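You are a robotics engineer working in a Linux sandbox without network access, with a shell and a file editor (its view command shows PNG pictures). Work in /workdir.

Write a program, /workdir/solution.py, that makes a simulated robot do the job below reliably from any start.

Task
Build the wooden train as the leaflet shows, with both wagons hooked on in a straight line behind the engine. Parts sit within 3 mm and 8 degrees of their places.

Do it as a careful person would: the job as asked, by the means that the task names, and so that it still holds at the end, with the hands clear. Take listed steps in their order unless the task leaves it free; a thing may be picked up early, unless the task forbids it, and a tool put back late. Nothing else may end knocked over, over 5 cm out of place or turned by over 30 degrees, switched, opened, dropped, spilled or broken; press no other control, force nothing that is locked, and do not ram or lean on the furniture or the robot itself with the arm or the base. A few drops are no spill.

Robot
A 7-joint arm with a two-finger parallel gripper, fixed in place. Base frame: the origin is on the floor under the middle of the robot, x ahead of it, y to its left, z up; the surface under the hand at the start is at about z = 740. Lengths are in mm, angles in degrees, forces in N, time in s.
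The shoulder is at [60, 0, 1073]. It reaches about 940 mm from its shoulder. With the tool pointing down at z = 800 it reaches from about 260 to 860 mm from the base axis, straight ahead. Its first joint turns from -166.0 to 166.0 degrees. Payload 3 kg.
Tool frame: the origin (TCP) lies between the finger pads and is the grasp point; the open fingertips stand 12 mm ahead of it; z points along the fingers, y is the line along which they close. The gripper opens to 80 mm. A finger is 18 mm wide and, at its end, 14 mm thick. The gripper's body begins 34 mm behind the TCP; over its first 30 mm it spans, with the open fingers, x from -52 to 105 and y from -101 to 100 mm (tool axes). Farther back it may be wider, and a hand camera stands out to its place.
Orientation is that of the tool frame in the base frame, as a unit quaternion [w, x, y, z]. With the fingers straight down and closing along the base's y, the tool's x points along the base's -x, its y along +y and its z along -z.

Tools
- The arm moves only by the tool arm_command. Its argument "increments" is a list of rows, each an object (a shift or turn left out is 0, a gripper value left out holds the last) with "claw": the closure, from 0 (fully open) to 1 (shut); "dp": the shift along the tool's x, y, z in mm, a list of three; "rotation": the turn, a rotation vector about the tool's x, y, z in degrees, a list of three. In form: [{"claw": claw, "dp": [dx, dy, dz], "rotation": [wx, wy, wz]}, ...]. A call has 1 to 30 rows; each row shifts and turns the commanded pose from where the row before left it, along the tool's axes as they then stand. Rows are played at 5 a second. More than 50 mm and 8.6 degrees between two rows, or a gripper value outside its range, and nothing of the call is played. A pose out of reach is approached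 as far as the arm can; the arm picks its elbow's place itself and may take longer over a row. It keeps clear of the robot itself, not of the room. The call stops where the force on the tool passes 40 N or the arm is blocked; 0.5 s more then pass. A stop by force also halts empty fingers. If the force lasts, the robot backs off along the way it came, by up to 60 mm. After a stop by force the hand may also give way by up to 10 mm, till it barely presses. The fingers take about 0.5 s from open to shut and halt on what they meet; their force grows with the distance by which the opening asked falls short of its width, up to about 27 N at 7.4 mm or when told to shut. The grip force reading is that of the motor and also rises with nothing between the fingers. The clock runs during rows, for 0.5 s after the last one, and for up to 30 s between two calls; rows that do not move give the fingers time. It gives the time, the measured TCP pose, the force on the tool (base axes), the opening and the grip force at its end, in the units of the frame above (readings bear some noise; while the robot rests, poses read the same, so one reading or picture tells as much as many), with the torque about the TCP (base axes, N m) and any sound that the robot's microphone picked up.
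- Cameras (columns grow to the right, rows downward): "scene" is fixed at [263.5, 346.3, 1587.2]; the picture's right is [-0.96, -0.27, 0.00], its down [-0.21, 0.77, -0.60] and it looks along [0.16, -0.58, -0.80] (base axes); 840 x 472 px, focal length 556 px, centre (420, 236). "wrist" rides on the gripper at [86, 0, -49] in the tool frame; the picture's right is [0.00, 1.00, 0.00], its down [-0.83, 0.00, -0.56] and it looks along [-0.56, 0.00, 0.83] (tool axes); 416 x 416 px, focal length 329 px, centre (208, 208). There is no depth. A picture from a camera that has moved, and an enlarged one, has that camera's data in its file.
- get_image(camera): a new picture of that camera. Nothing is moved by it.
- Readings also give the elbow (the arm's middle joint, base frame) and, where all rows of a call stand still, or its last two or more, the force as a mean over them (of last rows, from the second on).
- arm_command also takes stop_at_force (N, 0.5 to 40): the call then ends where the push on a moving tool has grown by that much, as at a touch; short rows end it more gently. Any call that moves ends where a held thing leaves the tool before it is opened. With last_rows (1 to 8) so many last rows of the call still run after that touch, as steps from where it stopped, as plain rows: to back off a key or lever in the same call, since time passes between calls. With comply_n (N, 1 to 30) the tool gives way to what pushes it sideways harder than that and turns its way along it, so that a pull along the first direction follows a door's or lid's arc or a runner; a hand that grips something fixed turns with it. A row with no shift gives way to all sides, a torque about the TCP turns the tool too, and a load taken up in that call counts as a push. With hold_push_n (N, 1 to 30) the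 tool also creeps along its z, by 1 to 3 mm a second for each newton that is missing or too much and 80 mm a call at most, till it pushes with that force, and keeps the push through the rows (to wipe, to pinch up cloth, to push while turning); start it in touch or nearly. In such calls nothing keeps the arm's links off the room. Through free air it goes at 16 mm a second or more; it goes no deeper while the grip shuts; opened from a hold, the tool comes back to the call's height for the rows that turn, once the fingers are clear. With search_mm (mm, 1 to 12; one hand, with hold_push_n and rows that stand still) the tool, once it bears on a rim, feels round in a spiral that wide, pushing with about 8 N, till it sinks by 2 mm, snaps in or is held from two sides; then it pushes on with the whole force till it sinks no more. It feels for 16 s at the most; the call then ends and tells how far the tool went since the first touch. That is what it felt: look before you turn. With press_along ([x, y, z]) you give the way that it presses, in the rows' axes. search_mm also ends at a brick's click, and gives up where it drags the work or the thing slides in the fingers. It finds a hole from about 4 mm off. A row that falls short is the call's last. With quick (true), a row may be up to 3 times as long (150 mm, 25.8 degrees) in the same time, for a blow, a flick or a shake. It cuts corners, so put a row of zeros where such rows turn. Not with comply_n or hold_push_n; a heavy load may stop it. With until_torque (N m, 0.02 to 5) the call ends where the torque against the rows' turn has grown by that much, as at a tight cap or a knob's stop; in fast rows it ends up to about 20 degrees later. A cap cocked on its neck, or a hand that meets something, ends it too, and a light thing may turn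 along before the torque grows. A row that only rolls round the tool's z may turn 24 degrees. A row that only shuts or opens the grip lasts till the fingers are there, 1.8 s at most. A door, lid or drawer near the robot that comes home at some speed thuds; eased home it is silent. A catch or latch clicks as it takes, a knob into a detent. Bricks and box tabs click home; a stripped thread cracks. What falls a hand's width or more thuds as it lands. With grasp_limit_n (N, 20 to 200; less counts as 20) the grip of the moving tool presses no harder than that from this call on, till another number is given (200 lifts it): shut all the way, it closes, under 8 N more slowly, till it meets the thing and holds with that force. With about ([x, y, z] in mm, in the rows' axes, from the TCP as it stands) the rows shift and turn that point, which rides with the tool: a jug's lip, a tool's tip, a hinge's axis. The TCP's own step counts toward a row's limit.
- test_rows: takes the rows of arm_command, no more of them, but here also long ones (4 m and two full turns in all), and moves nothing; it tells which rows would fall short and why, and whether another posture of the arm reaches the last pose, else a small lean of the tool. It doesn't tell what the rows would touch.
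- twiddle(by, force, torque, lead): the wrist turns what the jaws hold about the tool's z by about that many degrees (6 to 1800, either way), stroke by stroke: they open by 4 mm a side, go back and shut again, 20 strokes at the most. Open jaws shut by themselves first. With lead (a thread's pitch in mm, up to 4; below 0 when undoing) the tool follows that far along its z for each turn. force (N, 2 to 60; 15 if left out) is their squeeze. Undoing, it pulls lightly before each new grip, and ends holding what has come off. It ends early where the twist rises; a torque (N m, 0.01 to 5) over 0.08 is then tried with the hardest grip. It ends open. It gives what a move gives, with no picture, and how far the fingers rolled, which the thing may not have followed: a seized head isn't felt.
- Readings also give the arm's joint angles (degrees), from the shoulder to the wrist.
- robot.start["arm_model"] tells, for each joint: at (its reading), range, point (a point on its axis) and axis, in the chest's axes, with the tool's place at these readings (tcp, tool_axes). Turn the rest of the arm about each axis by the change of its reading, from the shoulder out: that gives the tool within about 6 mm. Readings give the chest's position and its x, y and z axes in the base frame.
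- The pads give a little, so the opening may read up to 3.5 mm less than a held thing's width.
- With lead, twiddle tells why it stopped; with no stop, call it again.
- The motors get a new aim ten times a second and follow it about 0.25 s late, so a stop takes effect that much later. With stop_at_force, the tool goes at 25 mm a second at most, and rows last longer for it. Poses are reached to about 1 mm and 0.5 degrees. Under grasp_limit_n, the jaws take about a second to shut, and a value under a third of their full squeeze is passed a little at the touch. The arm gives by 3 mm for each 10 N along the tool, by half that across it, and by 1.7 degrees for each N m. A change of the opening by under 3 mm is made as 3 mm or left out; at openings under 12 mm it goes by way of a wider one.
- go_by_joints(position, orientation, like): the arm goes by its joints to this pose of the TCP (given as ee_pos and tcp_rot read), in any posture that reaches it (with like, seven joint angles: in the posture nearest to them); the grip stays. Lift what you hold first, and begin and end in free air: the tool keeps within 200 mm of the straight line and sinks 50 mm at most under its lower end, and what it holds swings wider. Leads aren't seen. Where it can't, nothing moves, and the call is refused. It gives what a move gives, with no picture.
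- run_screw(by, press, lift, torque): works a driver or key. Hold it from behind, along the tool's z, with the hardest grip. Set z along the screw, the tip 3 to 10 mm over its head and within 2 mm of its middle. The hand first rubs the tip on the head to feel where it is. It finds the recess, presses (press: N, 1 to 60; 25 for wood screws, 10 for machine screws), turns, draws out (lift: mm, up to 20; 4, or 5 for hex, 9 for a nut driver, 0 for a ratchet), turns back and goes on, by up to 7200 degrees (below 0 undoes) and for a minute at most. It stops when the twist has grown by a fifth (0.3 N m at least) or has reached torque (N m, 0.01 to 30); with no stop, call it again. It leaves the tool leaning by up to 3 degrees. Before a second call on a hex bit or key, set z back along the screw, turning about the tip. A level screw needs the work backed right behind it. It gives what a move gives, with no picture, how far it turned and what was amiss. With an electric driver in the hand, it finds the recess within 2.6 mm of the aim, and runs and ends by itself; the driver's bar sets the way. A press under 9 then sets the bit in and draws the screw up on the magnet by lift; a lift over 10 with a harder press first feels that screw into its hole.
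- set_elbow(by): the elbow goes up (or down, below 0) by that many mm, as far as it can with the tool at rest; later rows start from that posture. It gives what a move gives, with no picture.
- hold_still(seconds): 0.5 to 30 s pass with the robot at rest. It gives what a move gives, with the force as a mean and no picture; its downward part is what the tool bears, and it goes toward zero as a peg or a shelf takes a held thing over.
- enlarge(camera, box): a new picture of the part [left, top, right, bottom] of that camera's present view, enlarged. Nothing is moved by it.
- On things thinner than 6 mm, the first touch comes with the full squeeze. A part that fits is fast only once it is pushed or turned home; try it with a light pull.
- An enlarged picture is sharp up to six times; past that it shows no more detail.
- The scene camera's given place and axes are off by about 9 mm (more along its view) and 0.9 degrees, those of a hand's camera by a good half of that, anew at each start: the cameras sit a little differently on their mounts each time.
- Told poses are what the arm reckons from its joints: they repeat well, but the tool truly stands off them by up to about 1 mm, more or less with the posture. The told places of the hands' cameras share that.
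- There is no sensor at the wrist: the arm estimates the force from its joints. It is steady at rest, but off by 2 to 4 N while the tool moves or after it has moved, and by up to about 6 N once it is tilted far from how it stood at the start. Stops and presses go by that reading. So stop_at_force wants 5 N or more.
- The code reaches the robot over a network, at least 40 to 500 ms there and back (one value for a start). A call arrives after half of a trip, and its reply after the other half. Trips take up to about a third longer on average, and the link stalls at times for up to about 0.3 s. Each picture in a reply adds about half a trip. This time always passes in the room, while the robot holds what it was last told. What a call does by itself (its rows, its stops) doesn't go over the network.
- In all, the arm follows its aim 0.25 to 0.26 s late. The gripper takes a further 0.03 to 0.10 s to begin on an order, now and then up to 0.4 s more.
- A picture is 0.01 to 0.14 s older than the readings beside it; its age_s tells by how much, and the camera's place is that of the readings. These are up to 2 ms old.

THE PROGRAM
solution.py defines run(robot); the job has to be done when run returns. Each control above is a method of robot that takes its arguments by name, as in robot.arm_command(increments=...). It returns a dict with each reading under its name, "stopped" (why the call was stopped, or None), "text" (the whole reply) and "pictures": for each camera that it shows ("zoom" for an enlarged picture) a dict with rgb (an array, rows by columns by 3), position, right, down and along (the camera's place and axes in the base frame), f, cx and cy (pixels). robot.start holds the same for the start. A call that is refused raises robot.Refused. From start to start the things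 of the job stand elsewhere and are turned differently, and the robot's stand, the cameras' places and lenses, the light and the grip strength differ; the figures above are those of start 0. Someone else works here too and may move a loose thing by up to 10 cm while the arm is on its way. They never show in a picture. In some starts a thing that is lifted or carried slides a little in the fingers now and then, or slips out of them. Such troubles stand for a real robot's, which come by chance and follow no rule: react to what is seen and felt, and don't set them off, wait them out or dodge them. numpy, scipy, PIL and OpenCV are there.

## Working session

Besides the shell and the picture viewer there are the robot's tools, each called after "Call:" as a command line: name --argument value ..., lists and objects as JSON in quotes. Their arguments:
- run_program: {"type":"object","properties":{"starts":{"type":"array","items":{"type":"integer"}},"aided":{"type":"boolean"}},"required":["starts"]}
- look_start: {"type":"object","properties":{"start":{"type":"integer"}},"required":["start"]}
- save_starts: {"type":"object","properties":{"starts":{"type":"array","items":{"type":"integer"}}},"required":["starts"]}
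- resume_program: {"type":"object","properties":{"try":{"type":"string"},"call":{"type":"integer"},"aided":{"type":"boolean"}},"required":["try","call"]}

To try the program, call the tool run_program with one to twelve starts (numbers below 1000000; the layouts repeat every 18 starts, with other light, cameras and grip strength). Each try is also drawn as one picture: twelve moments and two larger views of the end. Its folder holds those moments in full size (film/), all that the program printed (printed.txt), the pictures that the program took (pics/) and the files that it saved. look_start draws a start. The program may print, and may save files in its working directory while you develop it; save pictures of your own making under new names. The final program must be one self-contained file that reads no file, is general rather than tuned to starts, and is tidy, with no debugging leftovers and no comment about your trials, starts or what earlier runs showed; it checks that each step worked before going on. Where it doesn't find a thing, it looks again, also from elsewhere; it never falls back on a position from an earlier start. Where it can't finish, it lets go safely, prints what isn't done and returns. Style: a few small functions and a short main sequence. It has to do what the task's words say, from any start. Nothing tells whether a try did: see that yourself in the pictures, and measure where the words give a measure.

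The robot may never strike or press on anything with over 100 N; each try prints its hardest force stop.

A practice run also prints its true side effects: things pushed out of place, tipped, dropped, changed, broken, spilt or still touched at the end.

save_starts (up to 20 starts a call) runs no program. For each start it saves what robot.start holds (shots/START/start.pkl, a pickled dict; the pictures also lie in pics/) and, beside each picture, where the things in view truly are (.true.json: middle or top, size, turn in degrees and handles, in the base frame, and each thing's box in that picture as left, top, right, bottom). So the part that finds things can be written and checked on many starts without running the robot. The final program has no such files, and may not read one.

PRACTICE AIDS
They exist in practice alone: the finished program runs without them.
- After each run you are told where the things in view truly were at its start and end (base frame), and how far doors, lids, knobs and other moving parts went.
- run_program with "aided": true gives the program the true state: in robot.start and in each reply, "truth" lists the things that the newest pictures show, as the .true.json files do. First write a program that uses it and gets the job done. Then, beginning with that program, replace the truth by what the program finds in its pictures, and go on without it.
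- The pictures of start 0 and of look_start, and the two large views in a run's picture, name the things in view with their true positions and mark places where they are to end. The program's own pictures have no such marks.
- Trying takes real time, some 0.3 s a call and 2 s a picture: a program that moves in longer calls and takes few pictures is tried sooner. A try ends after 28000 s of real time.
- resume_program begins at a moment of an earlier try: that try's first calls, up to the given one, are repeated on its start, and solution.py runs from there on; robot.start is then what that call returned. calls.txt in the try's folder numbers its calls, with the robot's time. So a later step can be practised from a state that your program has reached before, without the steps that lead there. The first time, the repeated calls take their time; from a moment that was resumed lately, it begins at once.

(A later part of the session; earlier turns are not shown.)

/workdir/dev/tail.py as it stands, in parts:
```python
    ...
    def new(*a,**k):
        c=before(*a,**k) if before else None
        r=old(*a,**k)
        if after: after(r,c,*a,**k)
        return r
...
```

```bash
cd /workdir; cat dev/l.sh; cat dev/tail.py; W=260 dev/l.sh 068_start89 112 130; ls runs/068_start89 runs/068_start83
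```

```text
#!/bin/sh
# l.sh RUN [from [to]] : condensed log
awk -v a=${2:-0} -v b=${3:-99999} '{n=substr($1,2)+0; if (n>=a && n<=b || substr($1,1,1)!="[") print}' /workdir/runs/$1/log.txt | sed 's/\.0\([],]\)/\1/g; s/-0\([],]\)/0/g; s/, /,/g; s/np.float64//g; s/  */ /g' | cut -c1-${W:-170}


# ======== dev tail
import pickle as _pk, time as _tm, traceback as _tb, sys as _sys
_LOG=open('log.txt','w'); _H=[None]; _N=[0]; _CALLS=[0]; _STORE=[]
def _log(*a):
    h=_H[0]; _LOG.write(f"[{_CALLS[0]} t{h.arm.reply['t'] if h else 0:.0f}] "+' '.join(str(x) for x in a)+'\n'); _LOG.flush()
def _f(T,d=1): return np.round(twist(T),d).tolist()
def _wrap(owner,name,after=None,before=None):
    g=globals(); old=getattr(owner,name) if owner else g[name]
    def new(*a,**k):
        c=before(*a,**k) if before else None
        r=old(*a,**k)
        if after: after(r,c,*a,**k)
        return r
    setattr(owner,name,new) if owner else g.__setitem__(name,new)
class _Rob:
    def __init__(s,r): s.r=r; s.start=r.start; s.Refused=r.Refused; s.truth=None
    def __getattr__(s,n):
        f=getattr(s.r,n)
        def g(**k):
            _CALLS[0]+=1; r=f(**k)
            if 'truth' in r: s.truth=r['truth']
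            if r.get('stopped') and 'as was asked' not in r['stopped']: _log('STOPPED',n,r['stopped'],r.get('force'),r.get('grip_width'))
            for l in r['text'].split('\n'):
                if 'sound' in l or 'heard' in l: _log('SOUND',l)
            return r
        return g
_fits=[]; _ovs=[]
_wrap(None,'fit',lambda r,c,*a,**k:_fits.append(r))
_wrap(None,'overlap',lambda r,c,*a,**k:_ovs.append(r[0]))
_wrap(None,'find',lambda r,c,t,vs,*a,**k:_log('  find',t.name,len(vs),[(round(float(s),2),*np.round(T[:3,3]).astype(int).tolist(),round(heading(T)),t.kind.rest(T)) for s,T in r[:3]]))
_wrap(Layout,'lose',lambda r,c,l,t:_log('  LOST',t.name))
def _looked(v,c,h,*a):
    _N[0]+=1
    _STORE.append(dict(n=_N[0],call=_CALLS[0],rgb=cv2.imencode('.png',np.asarray(a[0]['rgb']))[1],cam={k:x for k,x in a[0].items() if k!='rgb'},width=a[1],done=len(h.layout.placed),
        things=[(t.name,t.pose,[(p.name,s) for p,s in t.load]) for t in h.layout.things],held=h.held and h.held.name,hold=h.hold if h.held else None,missing=[t.name for t in h.layout.missing],D=h.correction,tint=h.tint,mount=h.mount,fix=[T for _,T in h.layout.fixtures],truth=h.arm.robot.truth))
_wrap(Hand,'view',None,lambda h,*a:_looked(None,None,h,*a))
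_wrap(Hand,'view',lambda v,c,h,*a:setattr(v,'n',_N[0]))
_wrap(Hand,'measure_hold',lambda r,c,h,v:_log(f'  hold v{_N[0]}',_f(inv(h.anchor)@h.hold),'SLID '+str(_f(inv(c)@h.anchor)) if c is not h.anchor else '',f'sup {max(f[1] for f in _fits):.2f}/{_fits[0][1]:.2f} n {len(_fits)} sh {_fits[0][2]:.2f} w {h.arm.width}' if _fits else 'hidden'),lambda h,v:(_fits.clear(),h.anchor)[1])
_wrap(Hand,'locate',lambda r,c,h,t,vs:_log(f'  locate {t.name} v{[v.n for v in vs]}',_f(inv(c)@t.pose),'sup/ov',sorted({(round(float(f[1]),2),round(float(o),2)) for f,o in zip(_fits,_ovs)},key=lambda x:-sum(x))[:2],f'sh {_fits[0][2]:.2f}' if _fits else ''),lambda h,t,vs:(_fits.clear(),_ovs.clear(),t.pose)[2])
_wrap(Hand,'calibrate',lambda r,c,h,*a:_log('calibrated',len(r),_f(h.correction,2)))
_wrap(Hand,'survey',lambda r,c,h,*a:_log('surveyed',[(t.name,*np.round(t.pose[:2,3]).astype(int).tolist()) for t in h.layout.things]))
_wrap(None,'hooked',lambda r,c,*a:_log('  hooked',r,[round(float(f[1]),2) for f in _fits[-2:]]))
_wrap(Hand,'glimpse',lambda r,c,h,t,v:_log('  glimpse',t.name,v.n,_f(inv(c)@t.pose),round(float(_fits[-1][1]),2),round(_fits[-1][2],2)),lambda h,t,v:t.pose)
_wrap(Layout,'next_move',lambda r,c,l:r[0].grasp and _log('MOVE',l.todo[0],r[0].thing.name,'seat' if r[1] else 'PARK' if r[0].grasp.width else 'DRAG',f'cost {r[0].cost:.0f}','grip',np.round(r[0].grasp.tool[:3,3]).tolist(),round(r[0].grasp.width),f'p{r[0].grasp.play} a{r[0].grasp.aside:.0f}','from',hand_terms(r[0].start@r[0].grasp.tool).round().tolist(),'to',hand_terms(r[0].goal@r[0].grasp.tool).round().tolist()))
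_wrap(Arm,'move',lambda r,c,arm,T,*a,**k:_log('  move',_f(inv(c)@T),'err',_f(inv(T)@arm.tool),'F',arm.reply['force'],k.get('stop_at_force','')),lambda arm,*a,**k:arm.aim)
_wrap(None,'descend',lambda r,c,arm,T,d:_log('  descend',round(d,1),f'TOUCH {r:.1f}' if r>0.01 else '','fix',_f(inv(c)@T),'err',_f(inv(raised(T,-d))@arm.tool),'F',arm.reply['force']),lambda arm,*a:arm.aim)
_wrap(None,'lower',lambda r,c,h,m,g,*a:_log('  lowered',r,h.held.name,_f(inv(g())@h.held.pose)))
_prs=[]
_wrap(None,'at_home',lambda r,c,p,*a:r is not None and _prs.append(f'{p.name[:6]} {r:.2f}'))
_wrap(None,'whereabouts',lambda r,c,p,seat,*a:r is seat or (_TR.append(f'{p.name} {"gone" if r is None else "perched"}'),_log('ASTRAY',p.name,r is not None and _f(inv(seat)@r))))
_wrap(Hand,'in_order',lambda r,c,h,t,v:_log('  load',v.n,', '.join(_prs)),lambda *a:_prs.clear())
_wrap(Hand,'inspect',lambda r,c,h,t:_log('  inspected',_N[0],', '.join(_prs)),lambda *a:_prs.clear())
_wrap(None,'reconcile',lambda r,c,*a:_log('  reconcile',round(r[2],2)))
_wrap(None,'strangers',lambda r,c,*a:r and _log('  strangers',np.round(r).tolist()))
_wrap(Hand,'inspect',lambda r,c,h,t:h.layout.todo or h.layout.unchecked or _log('FINAL',[_f(inv(a.pose@shift(154))@b.pose) for a,b in zip(*[[h.layout.named(n)[0] for n in ns] for ns in (('engine','goods wagon'),('goods wagon','milk wagon'))])]))
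_wrap(Layout,'parking',lambda r,c,l,t,*a:r.thing and _log('  parking',r.thing.name,round(r.cost),_f(r.goal)))
_wrap(Hand,'close_in',lambda r,c,h,T:_log('  close',_f(inv(c)@T),'err',_f(inv(T)@h.arm.tool)),lambda h,T:h.arm.aim)
_wrap(Arm,'jaws',lambda r,c,arm,o,**k:_log('  jaws',o,arm.width,arm.reply['grip_force']))
_wrap(Hand,'travel',lambda r,c,h,T:_log('  travel',hand_terms(T).round().tolist(),'err',_f(inv(T)@h.arm.tool),'j',h.arm.reply['joint angles']))
_wrap(Hand,'__init__',lambda r,c,h,*a:_H.__setitem__(0,h))
_TR=[]
_wrap(Trouble,'__init__',lambda r,c,e,*a:(_TR.append(f'{len(_H[0].layout.placed)}:'+a[0][:50]),_log('TROUBLE',*a,f'v{_N[0]}',[round(float(f[1]),2) for f in _fits[-2:]],np.round(_ovs[-2:],2).tolist())))
_run=run
def run(robot):
    t=_tm.time(); c=_tm.process_time()
    try: _run(_Rob(robot))
    except Exception: _log(_tb.format_exc()); print('CRASH',_tb.format_exc()[-300:])
    _log('END',len(_H[0].layout.placed),f'real {_tm.time()-t:.0f} cpu {_tm.process_time()-c:.0f}'); print('done',len(_H[0].layout.placed),f'real {_tm.time()-t:.0f} cpu {_tm.process_time()-c:.0f}',_TR[:8])
    _pk.dump(_STORE,open('views.pkl','wb'))
def _tru():
    tr={t['name']:t for t in _H[0].arm.robot.truth or []}
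    return ' '.join(f"{k}{tr[n]['tilt'] if abs(tr[n]['centre'][2]-z)<2 else 'POP'}" for n,k,z in (('black chimney','c',818),('yellow steam dome','d',813)) if n in tr)
_Z=[]
_wrap(Arm,'enlargement',lambda r,c,arm,b:_Z.append(dict(call=_CALLS[0],rgb=cv2.imencode('.jpg',np.asarray(r['rgb']),[1,97])[1],cam={k:x for k,x in r.items() if k!='rgb'},tool=arm.tool,width=arm.width,truth=arm.robot.truth,D=_H[0].correction,E=_H[0].layout.named('engine')[0].pose)))
_wrap(Hand,'lean',lambda r,c,h,p,seat,b:_log(f'  lean z{len(_Z)} {p.name} {r[0]:.1f} d {apply(inv(seat)@r[1],(0,0,14))[1]:.2f} y {apply(inv(seat),h.arm.tool[:3,3])[1]:.1f} s {max(f[1] for f in _fits):.2f}',[round(-twist(inv(seat)@f[0])[3],1) for f in _fits],_tru()),lambda *a:_fits.clear())
_wrap(None,'nudge',lambda r,c,h,p,*a:(_log('NUDGE',p.name,r,_tru()),_TR.append(f'{p.name[0]}{"!" if r else "ok"}')))
_run2=run
def run(robot):
    _run2(robot); _pk.dump(_Z,open('zooms.pkl','wb')); print(_TR[8:],_tru())
[112 t218] locate chimney v[44,46] [-0.1,0.1,0.2,0,0,1.6] sup/ov [(0.78,0.95)] sh 1.00
[113 t220] close [0.1,0.1,-0.2,0 0,-1.6] err [-0.4,0.4,0 0.1,0.1,0]
[114 t220] locate chimney v[44,47] [0.1,-0.1,-0.3,0 0,-0.3] sup/ov [(0.81,0.95)] sh 1.00
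[115 t223] descend 19.7 fix [-0.1,0 0.3,0,0,0.3] err [0.2,0.4,0 0.1,0,-0.2] F [0.8,-0.7,0.9]
[116 t224] jaws 0 22.3 33.8
[117 t226] move [0 0,-45,0,0,0 err [0.2,0.8,-0.4,0.1,0,-0.2] F [1.3,-1,-0.3] 
[118 t226] hold v48 [0 0 0.4,-0.9,0,0.1] sup 0.76/0.76 n 1 sh 0.82 w 22.3
[119 t229] travel [50,610,930,-10,0 1] err [-0.2,0.2,-0.3,-0.1,0,0.1] j [46.6,20.2,3.9,113.2,-0.9,46.7,10.7]
[120 t229] hold v49 [0,0 0.3,-0.9,-0.1,0.1] sup 0.74/0.74 n 1 sh 0.80 w 22.3
[120 t229] locate engine v[49] [-0.1,-0.6,0.3,0.2,0,0.3] sup/ov [(0.8,0.85),(0.48,0.8)] sh 1.00
[120 t229] strangers [[754,769,750]]
[121 t231] close [0.9,-0.7,64.6,0 -0.1,-0.3] err [-0.3,0.6,0.1,0.1,0.1,-0.1]
[122 t231] hold v50 [0 0 0.4,-0.9,0,0.1] sup 0.74/0.74 n 1 sh 0.81 w 22.3
[122 t231] locate engine v[49,50] [-0.2,-0.2,0.1,-0.1,0.2,0.1] sup/ov [(0.76,0.81),(0.39,0.79)] sh 1.00
[123 t235] descend 24 fix [0.2,-0.2,-0.2,-0.2,0 -0.1] err [-0.4,1.1,-3.5,0.1,0.1,0 F [0,-1.5,8.5]
[124 t235] hold v51 [0 0 0.4,-0.9,0,0.1] hidden
[124 t235] lowered True chimney [0.8,0.3,-0.7,-0.1,0.1,0.1]
[125 t235] STOPPED arm_command stopped in row 3: the force on the tool passed its limit at 113 N (the readings are from after the stop); the commanded pose is now the measured one [0.6,0,0] 31.2
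[125 t235] SOUND heard: thud
[125 t237] jaws 31 31.2 0.1
[126 t238] jaws 37.0 37.2 0.1
[127 t240] move [0.1,1,-69,0,0,0 err [-0.5,1.2,-4,0.2,0.1,0] F [0.5,0.2,-1.4] 
[128 t240] LOST engine
[128 t240] TROUBLE the engine is not where it was v52 [0.1,0.14] [0.1,0.09]
[129 t242] jaws 80 79.7 0.1
[130 t244] travel [50,567,991,0,-15,0 err [-0.4,1.4,-4,-0.1,0.1,0] j [44.6,16.7,6.5,105.6,-1.7,73,1.3]
runs/068_start83:
calls.txt
film
film.png
log.txt
pics
printed.txt
solution.py

runs/068_start89:
calls.txt
film
film.png
log.txt
pics
printed.txt
solution.py
views.pkl
zooms.pkl
```

```bash
cd /workdir; W=220 dev/l.sh 068_start83 208 262; ls runs/068_start83/pics | head -150 | tr '\n' ' '; ls runs/068_start83/film
```

```text
[208 t387] jaws 39.0 39.1 0.1
[209 t389] move [0 -0.3,-80,0 0 0] err [0.2,0 0.4,-0.1,-0.1,0.3] F [0.2,-0.8,0.2] 
[210 t389] locate churn v[81] [0,0.4,0.9,-0.2,0.1,0.7] sup/ov [(0.9,0.95)] sh 1.00
[210 t389] MOVE 5 goods wagon seat cost 28 grip [0,0,76] 10 p13 a0 from [-49,826,816,-3,24,-1] to [-28,578,815,-15,23,-6]
[211 t391] jaws 23.0 23.1 0.1
[213 t396] travel [-49,826,904,-3,24,-1] err [0,0.6,-0.3,0.2,0 0 j [-48.4,51.3,-0.8,73,-1.8,31.8,4.8]
[214 t396] locate goods wagon v[82] [-3.2,0.3,0.2,0.1,0.1,-0.1] sup/ov [(0.85,0.91)] sh 0.73
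[214 t396] strangers [[633,-1041,750],[1317,-966,750],[812,-946,750],[786,-960,750],[819,-915,750],[929,-2064,750],[849,-1069,750],[1693,-2031,750]]
[215 t398] close [24.1,2.3,49.2,-0.1,0,0.1] err [-1,0,-0.3,0.2,0,-0.1]
[216 t398] locate goods wagon v[82,83] [0,-0.1,-0.1,0,0 0] sup/ov [(0.77,0.87),(0.66,0.84)] sh 0.91
[217 t402] descend 33.0 fix [0.1,-0.1,0.1,0 0 0 err [-0.8,0.1,0,0.2,0.1,-0.1] F [0.8,0.4,1.1]
[218 t404] jaws 0 9.7 26.0
[219 t405] move [-18.3,0.1,-41.1,0,0,0] err [-0.6,-0.1,0,0.2,0.1,-0.1] F [0.1,0.3,-1.9] 
[220 t405] hold v84 [-0.2,-0.1,-0.1,-0.2,0.2,-0.2] sup 0.75/0.75 n 1 sh 0.82 w 9.7
[221 t405] STOPPED arm_command stopped in row 5: the held thing left the tool; the commanded pose is now the measured one [0.1,1.2,-0.8] 0.0
[221 t405] SOUND heard: thud
[221 t407] TROUBLE the arm stopped: stopped in row 5: the held thing left the tool; the commanded pose is now the measured one v84 [0.75] [0.42,0.84]
[222 t408] jaws 23.0 23.0 0.0
[222 t408] LOST goods wagon
[223 t410] jaws 80 79.5 0.0
[225 t413] travel [-48,712,972,0 0,0 err [-0.6,-0.4,-0.3,-0.1,0.2,0.2] j [-47.9,34.6,-0.6,83.2,0.5,62.3,-0.1]
[227 t419] travel [-47,798,994,139,23,-20] err [0 -0.1,-0.4,-0.3,0.2,-0.1] j [-50.2,40.4,8.3,77.5,-37.2,45.7,-114]
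[228 t419] LOST milk wagon
[228 t419] find goods wagon 2 []
[228 t419] find milk wagon 2 [(0.76,478,-575,740,-85,0),(0.73,478,-575,740,95,0),(0.72,479,-574,740,96,0)]
[229 t427] travel [-54,665,930,0 -5,0] err [-0.3,0.2,-0.5,-0.1,-0.1,-0.1] j [-50.6,31.4,-4,94.1,2.5,59.5,-1.5]
[231 t432] travel [-58,711,930,94,0,-5] err [0.1,-0.2,0.5,0.1,-0.1,-0.2] j [-63.9,37.2,9.3,86,-12.4,57.4,-86]
[233 t438] travel [-50,704,930,-84,-1,5] err [-0.2,-0.4,-0.3,-0.1,-0.1,0.1] j [-40.2,36.7,-14.1,87.4,15.6,58.4,74]
[234 t438] find milk wagon 3 [(0.81,478,-575,740,-85,0),(0.76,478,-576,740,95,0)]
[235 t445] travel [-57,400,1060,0,-30,0 err [-0.5,0,0.1,0,0 0.1] j [-41.7,-5.8,-15.3,124.4,-1.1,91.2,1.3]
[258 t466] find goods wagon 14 []
000_scene.json 000_scene.png 000_wrist.json 000_wrist.png 002_wrist.json 002_wrist.png 005_wrist.json 005_wrist.png 007_wrist.json 007_wrist.png 009_wrist.json 009_wrist.png 012_wrist.json 012_wrist.png 014_wrist.json 014_wrist.png 016_wrist.json 016_wrist.png 019_wrist.json 019_wrist.png 021_wrist.json 021_wrist.png 023_wrist.json 023_wrist.png 026_wrist.json 026_wrist.png 028_wrist.json 028_wrist.png 032_wrist.json 032_wrist.png 035_wrist.json 035_wrist.png 037_wrist.json 037_wrist.png 040_wrist.json 040_wrist.png 042_wrist.json 042_wrist.png 045_wrist.json 045_wrist.png 051_wrist.json 051_wrist.png 053_wrist.json 053_wrist.png 065_wrist.json 065_wrist.png 067_wrist.json 067_wrist.png 070_wrist.json 070_wrist.png 074_wrist.json 074_wrist.png 076_wrist.json 076_wrist.png 079_wrist.json 079_wrist.png 084_wrist.json 084_wrist.png 086_wrist.json 086_wrist.png 091_wrist.json 091_wrist.png 094_wrist.json 094_wrist.png 096_wrist.json 096_wrist.png 098_wrist.json 098_wrist.png 1000_wrist.json 1000_wrist.png 1002_wrist.json 1002_wrist.png 1004_wrist.json 1004_wrist.png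 1006_wrist.json 1006_wrist.png 1008_wrist.json 1008_wrist.png 1010_wrist.json 1010_wrist.png 1012_wrist.json 1012_wrist.png 1015_wrist.json 1015_wrist.png 1017_wrist.json 1017_wrist.png 1019_wrist.json 1019_wrist.png 1021_wrist.json 1021_wrist.png 1023_wrist.json 1023_wrist.png 1026_wrist.json 1026_wrist.png 1028_wrist.json 1028_wrist.png 102_wrist.json 102_wrist.png 1030_wrist.json 1030_wrist.png 1032_wrist.json 1032_wrist.png 1034_wrist.json 1034_wrist.png 1036_wrist.json 1036_wrist.png 1038_wrist.json 1038_wrist.png 1040_wrist.json 1040_wrist.png 1042_wrist.json 1042_wrist.png 1044_wrist.json 1044_wrist.png 1046_wrist.json 1046_wrist.png 1048_wrist.json 1048_wrist.png 1050_wrist.json 1050_wrist.png 1052_wrist.json 1052_wrist.png 1054_wrist.json 1054_wrist.png 1056_wrist.json 1056_wrist.png 1058_wrist.json 1058_wrist.png 1061_wrist.json 1061_wrist.png 1063_wrist.json 1063_wrist.png 1065_wrist.json 1065_wrist.png 1067_wrist.json 1067_wrist.png 1069_wrist.json 1069_wrist.png 106_wrist.json 106_wrist.png 1071_wrist.json 1071_wrist.png 1073_wrist.json 1073_wrist.png 1075_wrist.json 1075_wrist.png 1077_wrist.json 1077_wrist.png 1079_wrist.json 1079_wrist.png 00_0s.png
01_44s.png
02_110s.png
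03_162s.png
04_255s.png
05_354s.png
06_556s.png
07_759s.png
08_939s.png
09_1099s.png
10_1354s.png
11_1513s.png
```

```bash
cd /workdir; W=220 dev/l.sh 068_start89 128 200 | grep -v travel | head -90
```

```text
[128 t240] LOST engine
[128 t240] TROUBLE the engine is not where it was v52 [0.1,0.14] [0.1,0.09]
[129 t242] jaws 80 79.7 0.1
[135 t255] LOST orange block
[135 t255] find engine 3 [(0.6,523,386,740,-50,0)]
[141 t272] find engine 3 [(0.59,523,388,740,-50,0),(0.59,523,388,740,-50,0),(0.59,523,387,740,-50,0)]
[141 t272] find orange block 3 [(0.88,609,366,740,87,0),(0.58,621,365,760,-94,1),(0.58,599,367,760,86,1)]
[147 t291] find orange block 3 [(0.96,609,367,740,86,0)]
[156 t317] locate engine v[62,63,64] [0,-0.1,-0.3,0.1,0.1,-0.1] sup/ov [(0.49,0.66),(0.4,0.62)] sh 1.00
[156 t317] ASTRAY roof False
[156 t317] ASTRAY chimney False
[156 t317] inspected 64 boiler 0.77,cab 0.68,roof 0.39,chimne 0.11
[157 t329] jaws 80 79.7 0.0
[163 t343] find roof 3 [(0.43,557,401,740,59,0),(0.41,557,401,755,59,2),(0.41,557,401,755,-121,2)]
[163 t343] find chimney 3 [(0.84,478,570,747,-94,1),(0.48,472,524,740,0,0),(0.46,580,349,785,3,2)]
[169 t362] find chimney 3 [(0.84,476,570,747,-94,1)]
[193 t393] find roof 15 [(0.71,434,927,761,158,1),(0.68,459,897,761,-170,1),(0.65,423,932,761,-39,1)]
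[194 t393] find roof 1 [(0.76,436,929,761,-21,1),(0.65,422,929,761,139,1),(0.53,444,931,755,151,2)]
[194 t393] parking orange block 105 [499.7,139.3,740,0,0,62.6]
[194 t393] MOVE 2 orange block PARK cost 105 grip [0 -2,19] 72 p13 a0 from [34,662,759,-37,-28,21] to [17,463,759,-45,-25,25]
[195 t407] jaws 80 79.7 0.1
[197 t413] locate orange block v[84] [-0.3,-0.3,0 0 0 0.1] sup/ov [(0.97,0.98)] sh 1.00
[198 t416] close [-31.8,-0.3,44.9,0.1,0 -0.1] err [0.3,-0.1,0.1,-0.1,0.1,0.1]
[199 t416] locate orange block v[84,85] [0.3,-0.1,-0.1,0 0 0.1] sup/ov [(0.97,0.99)] sh 1.00
[200 t419] descend 27.3 fix [-0.2,0.3,0.1,0,0 -0.1] err [0.4,-0.4,0.6,-0.2,0.1,0.1] F [-1.1,-0.9,1.3]
```

```bash
cd /workdir; python3 - <<'E'
from PIL import Image
import glob
ims=[Image.open(f'runs/068_start83/pics/{n}_wrist.png') for n in (220,226,228,230,232,234)]
W=Image.new('RGB',(416*3,416*2))
for i,m in enumerate(ims): W.paste(m,(416*(i%3),416*(i//3)))
W.save('dev/a.png')
ims=[Image.open(f'runs/068_start89/pics/{n}_wrist.png') for n in (124,128,150,153,156,194)]
W=Image.new('RGB',(416*3,416*2))
for i,m in enumerate(ims): W.paste(m,(416*(i%3),416*(i//3)))
W.save('dev/b.png')
E
ls runs/068_start83/pics | grep -E '^2[23]._wrist.png'; ls runs/068_start89/pics | grep -E '^1[2-9]._wrist.png' | tr '\n' ' '
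```

```text
220_wrist.png
222_wrist.png
225_wrist.png
229_wrist.png
231_wrist.png
236_wrist.png
238_wrist.png
121_wrist.png 124_wrist.png 127_wrist.png 132_wrist.png 134_wrist.png 136_wrist.png 138_wrist.png 142_wrist.png 145_wrist.png 147_wrist.png 149_wrist.png 153_wrist.png 157_wrist.png 159_wrist.png 162_wrist.png 164_wrist.png 166_wrist.png 169_wrist.png 171_wrist.png 173_wrist.png 176_wrist.png 180_wrist.png 184_wrist.png 186_wrist.png 190_wrist.png 192_wrist.png 194_wrist.png 197_wrist.png 199_wrist.png Traceback (most recent call last):
  File "<stdin>", line 3, in <module>
    fp = builtins.open(filename, "rb")
FileNotFoundError: [Errno 2] No such file or directory: 'runs/068_start83/pics/226_wrist.png'
```

```bash
cd /workdir; cat > dev/g.py <<'E'
import sys
from PIL import Image
items=[(a.split(':')[0],n) for a in sys.argv[1:] for n in a.split(':')[1].split(',')]
ims=[Image.open(f'/workdir/runs/{r}/pics/{int(n):03d}_wrist.png') for r,n in items]
C=min(4,len(ims)); W=Image.new('RGB',(416*C,416*(-(-len(ims)//C))))
for i,m in enumerate(ims): W.paste(m,(416*(i%C),416*(i//C)))
W.save('/workdir/dev/a.png')
E
python3 dev/g.py 068_start83:220,222,229,231 068_start89:124,127,147,153
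```

```text
(no output)
```

View /workdir/dev/a.png

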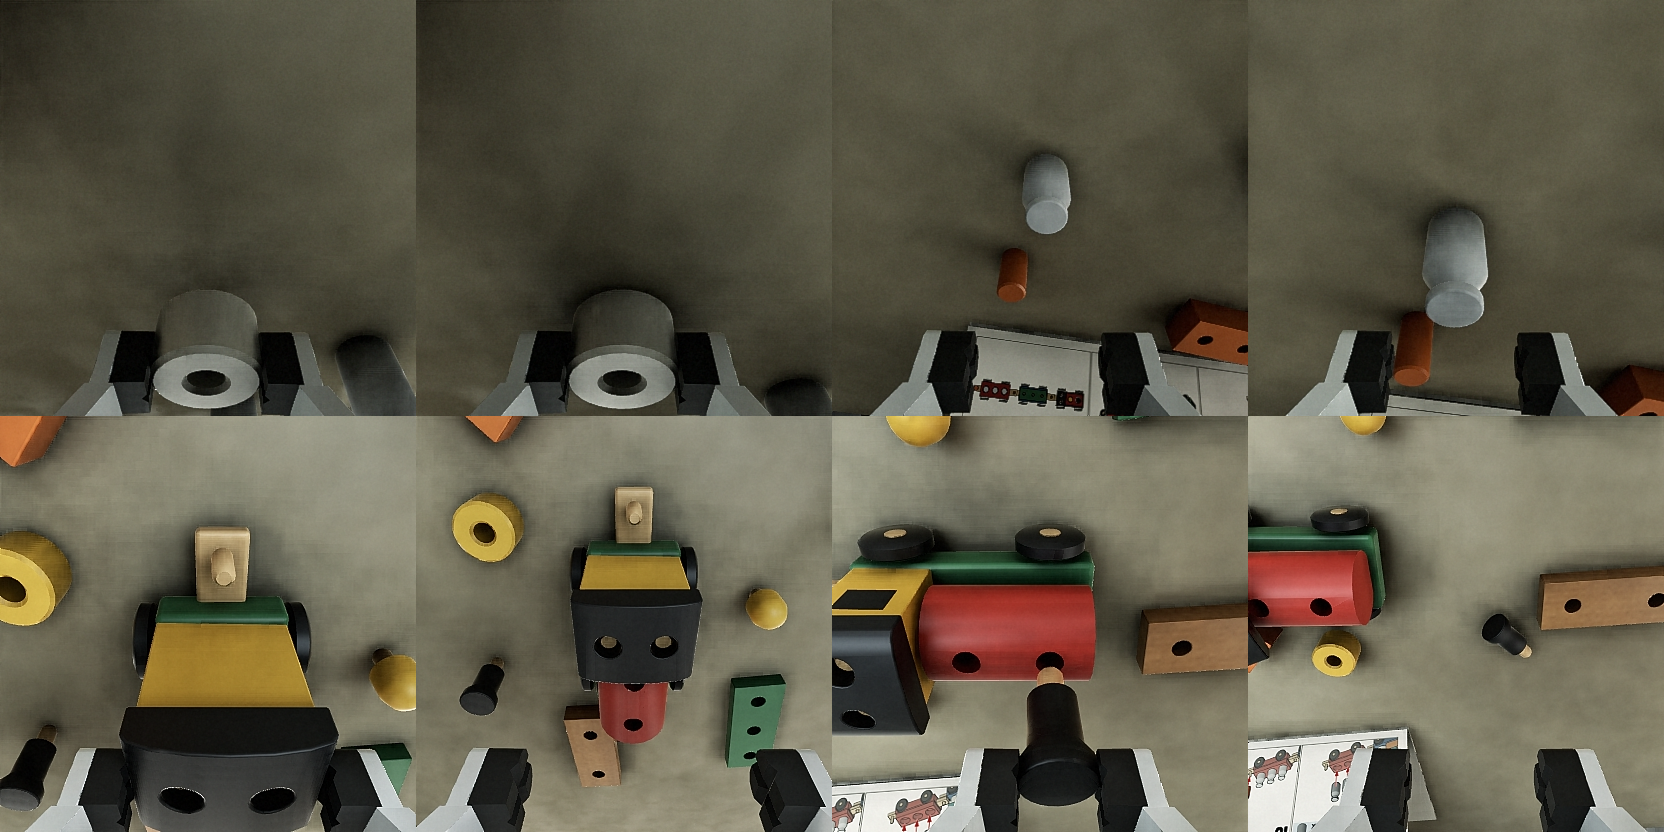

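```bash
cd /workdir; sed -n '218,236p' runs/068_start83/calls.txt | cut -c1-150; ls runs/068_start83/pics | grep -E '^(2[5-9]|3[01])._wrist.png' | tr '\n' ' '; ls runs/068_start89/pics | grep -E '^(1[5-9]|2[0-4])._wrist.png' | tr '\n' ' '
```

```text
218 403.5 s arm_command
219 405.1 s arm_command
220 405.3 s get_image
221 407.1 s arm_command
222 408.3 s arm_command
223 409.6 s arm_command
224 411.7 s arm_command
225 412.6 s go_by_joints
226 412.7 s get_image
227 418.7 s arm_command
228 418.9 s get_image
229 427.3 s arm_command
230 427.5 s get_image
231 431.7 s arm_command
232 431.8 s get_image
233 438.4 s arm_command
234 438.6 s get_image
235 445.4 s arm_command
236 445.5 s get_image
250_wrist.png 252_wrist.png 256_wrist.png 262_wrist.png 265_wrist.png 267_wrist.png 269_wrist.png 271_wrist.png 274_wrist.png 276_wrist.png 278_wrist.png 280_wrist.png 282_wrist.png 284_wrist.png 286_wrist.png 288_wrist.png 290_wrist.png 292_wrist.png 294_wrist.png 296_wrist.png 299_wrist.png 301_wrist.png 303_wrist.png 305_wrist.png 307_wrist.png 309_wrist.png 311_wrist.png 313_wrist.png 315_wrist.png 317_wrist.png 319_wrist.png 153_wrist.png 157_wrist.png 159_wrist.png 162_wrist.png 164_wrist.png 166_wrist.png 169_wrist.png 171_wrist.png 173_wrist.png 176_wrist.png 180_wrist.png 184_wrist.png 186_wrist.png 190_wrist.png 192_wrist.png 194_wrist.png 197_wrist.png 199_wrist.png 201_wrist.png 204_wrist.png 206_wrist.png 208_wrist.png 210_wrist.png 212_wrist.png 214_wrist.png 216_wrist.png 218_wrist.png 220_wrist.png 222_wrist.png 225_wrist.png 227_wrist.png 228_wrist.png 232_wrist.png 234_wrist.png 238_wrist.png 240_wrist.png 242_wrist.png 244_wrist.png 247_wrist.png 248_wrist.png 
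```

```bash
cd /workdir; python3 dev/g.py 068_start83:256,262,265,267,269,271 068_start89:162,169,171,180,184,186
```

```text
(no output)
```

View /workdir/dev/a.png

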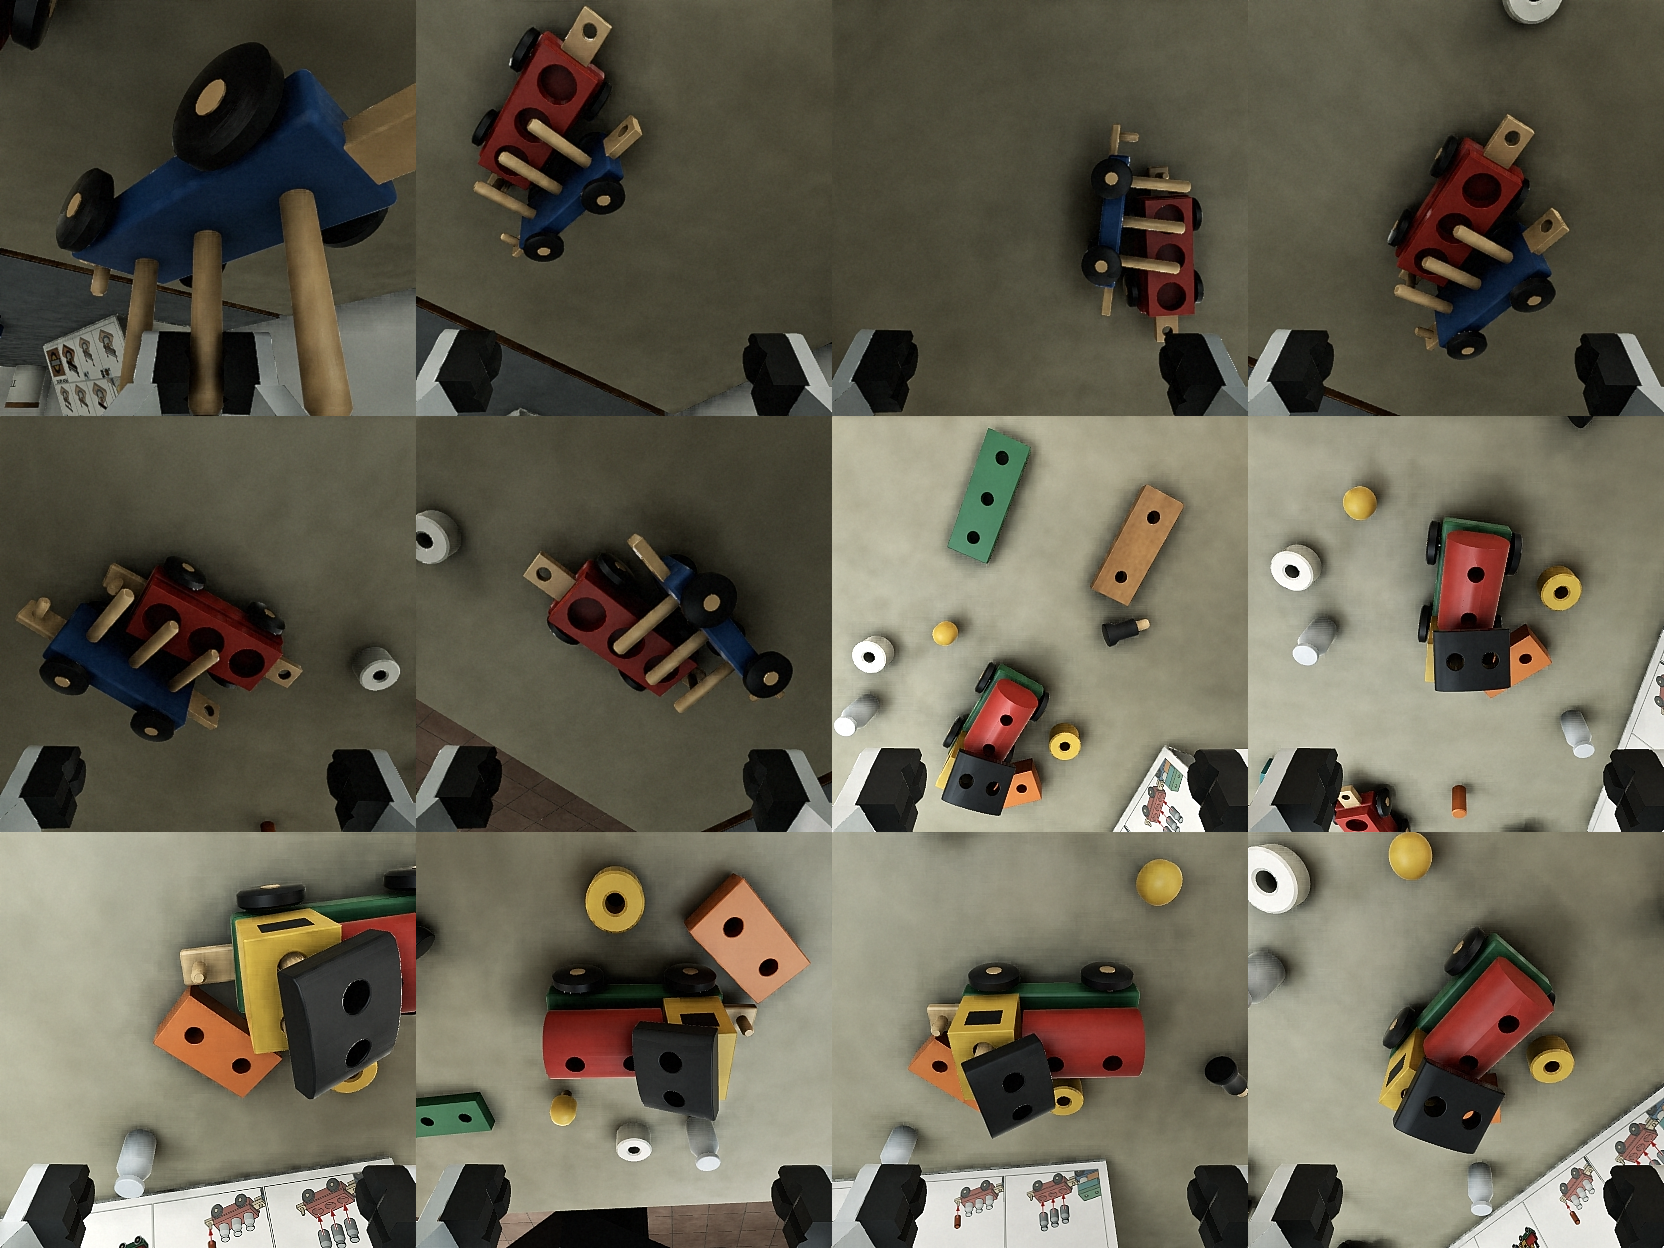

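```bash
cd /workdir; mkdir -p dev/src_5; cp src/*.py dev/src_5/; cat dev/t_state.py; cat dev/ed.py; cat dev/build.sh; cat dev/rb.sh; grep -E 'calibrated|surveyed' runs/068_start83/log.txt | cut -c1-300; cat runs/068_start83/pics/267_wrist.json; cat dev/tr.py
```

```text
# t_state.py RUN n : rebuild the layout at stored view n and plan
__name__='x'; exec(open('/workdir/dev/show.py').read()); exec(open('/workdir/dev/t_plan.py').read())
def restore(run,n):
    S=stored(run); e=S[n-1 if n>0 else n]; L=Layout(); K=L.kinds; L.things=[]; L.missing=[]
    first=next(s for s in S if len(s['things'])>=16 or s is e)
    for name,T,load in e['things']:
        t=Thing(name,K[name],T); L.things.append(t)
        if load:
            t.bear([(Thing(p,K[p],T@s),s) for p,s in load])
            for p,s in t.load:
                i=next(i for i,st in enumerate(STEPS) if st[0]==p.name and norm(s[:3,3]-st[2])<1); L.placed[i]=p; p.loose=False
    for i,nm in ((5,'goods wagon'),(11,'milk wagon')):
        if L.named(nm) and not L.named(STEPS[i][1])[0].loose and norm(L.seat(i)[:2,3]-L.named(nm)[0].pose[:2,3])<10: L.placed[i]=L.named(nm)[0]; L.named(nm)[0].loose=False
    L.fixtures.append((LEAF,e['fix'][-1]))
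    L.area=ConvexHull(np.vstack([cloud([(K[a].shape,T) for a,T,_ in first['things']])[:,:2],apply(e['fix'][-1],[(0,-210,0),(0,210,0)])[:,:2]]))
    return L
def sub(path, old, new, all=False):
    path='/workdir/'+path; s=open(path).read()
    assert s.count(old)>=1 and (all or s.count(old)==1), (path, s.count(old), old)
    open(path,'w').write(s.replace(old,new))
def between(path, a, b, new):
    path='/workdir/'+path; s=open(path).read()
    i=s.index(a); j=s.index(b,i+1) if b else len(s)
    open(path,'w').write(s[:i]+new+s[j:])
#!/bin/sh
# dev/build.sh [final]
cd /workdir
if [ "$1" = final ]; then cat src/*.py > solution.py; else cat src/*.py dev/tail.py > solution.py; fi
python3 -m py_compile solution.py
#!/bin/sh
# rb.sh RUN:CALL,RUN:CALL [short]
cd /workdir; (cat src/*.py dev/tail.py; echo "RUNS,SHORT='$1','$2'"; cat dev/resume_tail.py) > solution.py; python3 -m py_compile solution.py
[37 t65] calibrated 5 [0.91, -8.26, -6.97, -0.76, -0.32, -0.24]
[37 t65] surveyed [('engine', 564, -117), ('goods wagon', 600, -625), ('milk wagon', 489, -582), ('plank', 309, -171), ('boiler', 405, -212), ('orange block', 713, -141), ('teal block', 424, -69), ('spare plank', 590, 74), ('cab', 515, 38), ('roof', 353, 87), ('white ring', 536, -359), ('yellow ring
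{"position": [403.8, -472.3, 986.9], "right": [0.8076, 0.5897, 0.0009], "down": [0.5143, -0.705, 0.4884], "along": [0.2886, -0.394, -0.8726], "f": 328.6, "cx": 208.0, "cy": 208.0, "age_s": 0.051}import pickle,sys
S=pickle.load(open(f'/workdir/runs/{sys.argv[1]}/views.pkl','rb')); a,b=int(sys.argv[2]),int(sys.argv[3])
for e in S:
    if a<=e['call']<=b: print(e['n'],e['call'],e['held'],'; '.join(f"{t['name'].split()[-1] if 'wagon' not in t['name'] else t['name'][:5]} {[round(c) for c in t['centre']]} t{t['tilt']} y{t.get('turn',t.get('yaw',0)):.0f}".replace(', ',',') for t in e['truth'] if any(k in t['name'] for k in sys.argv[4:]) and 'wheel' not in t['name']))
```

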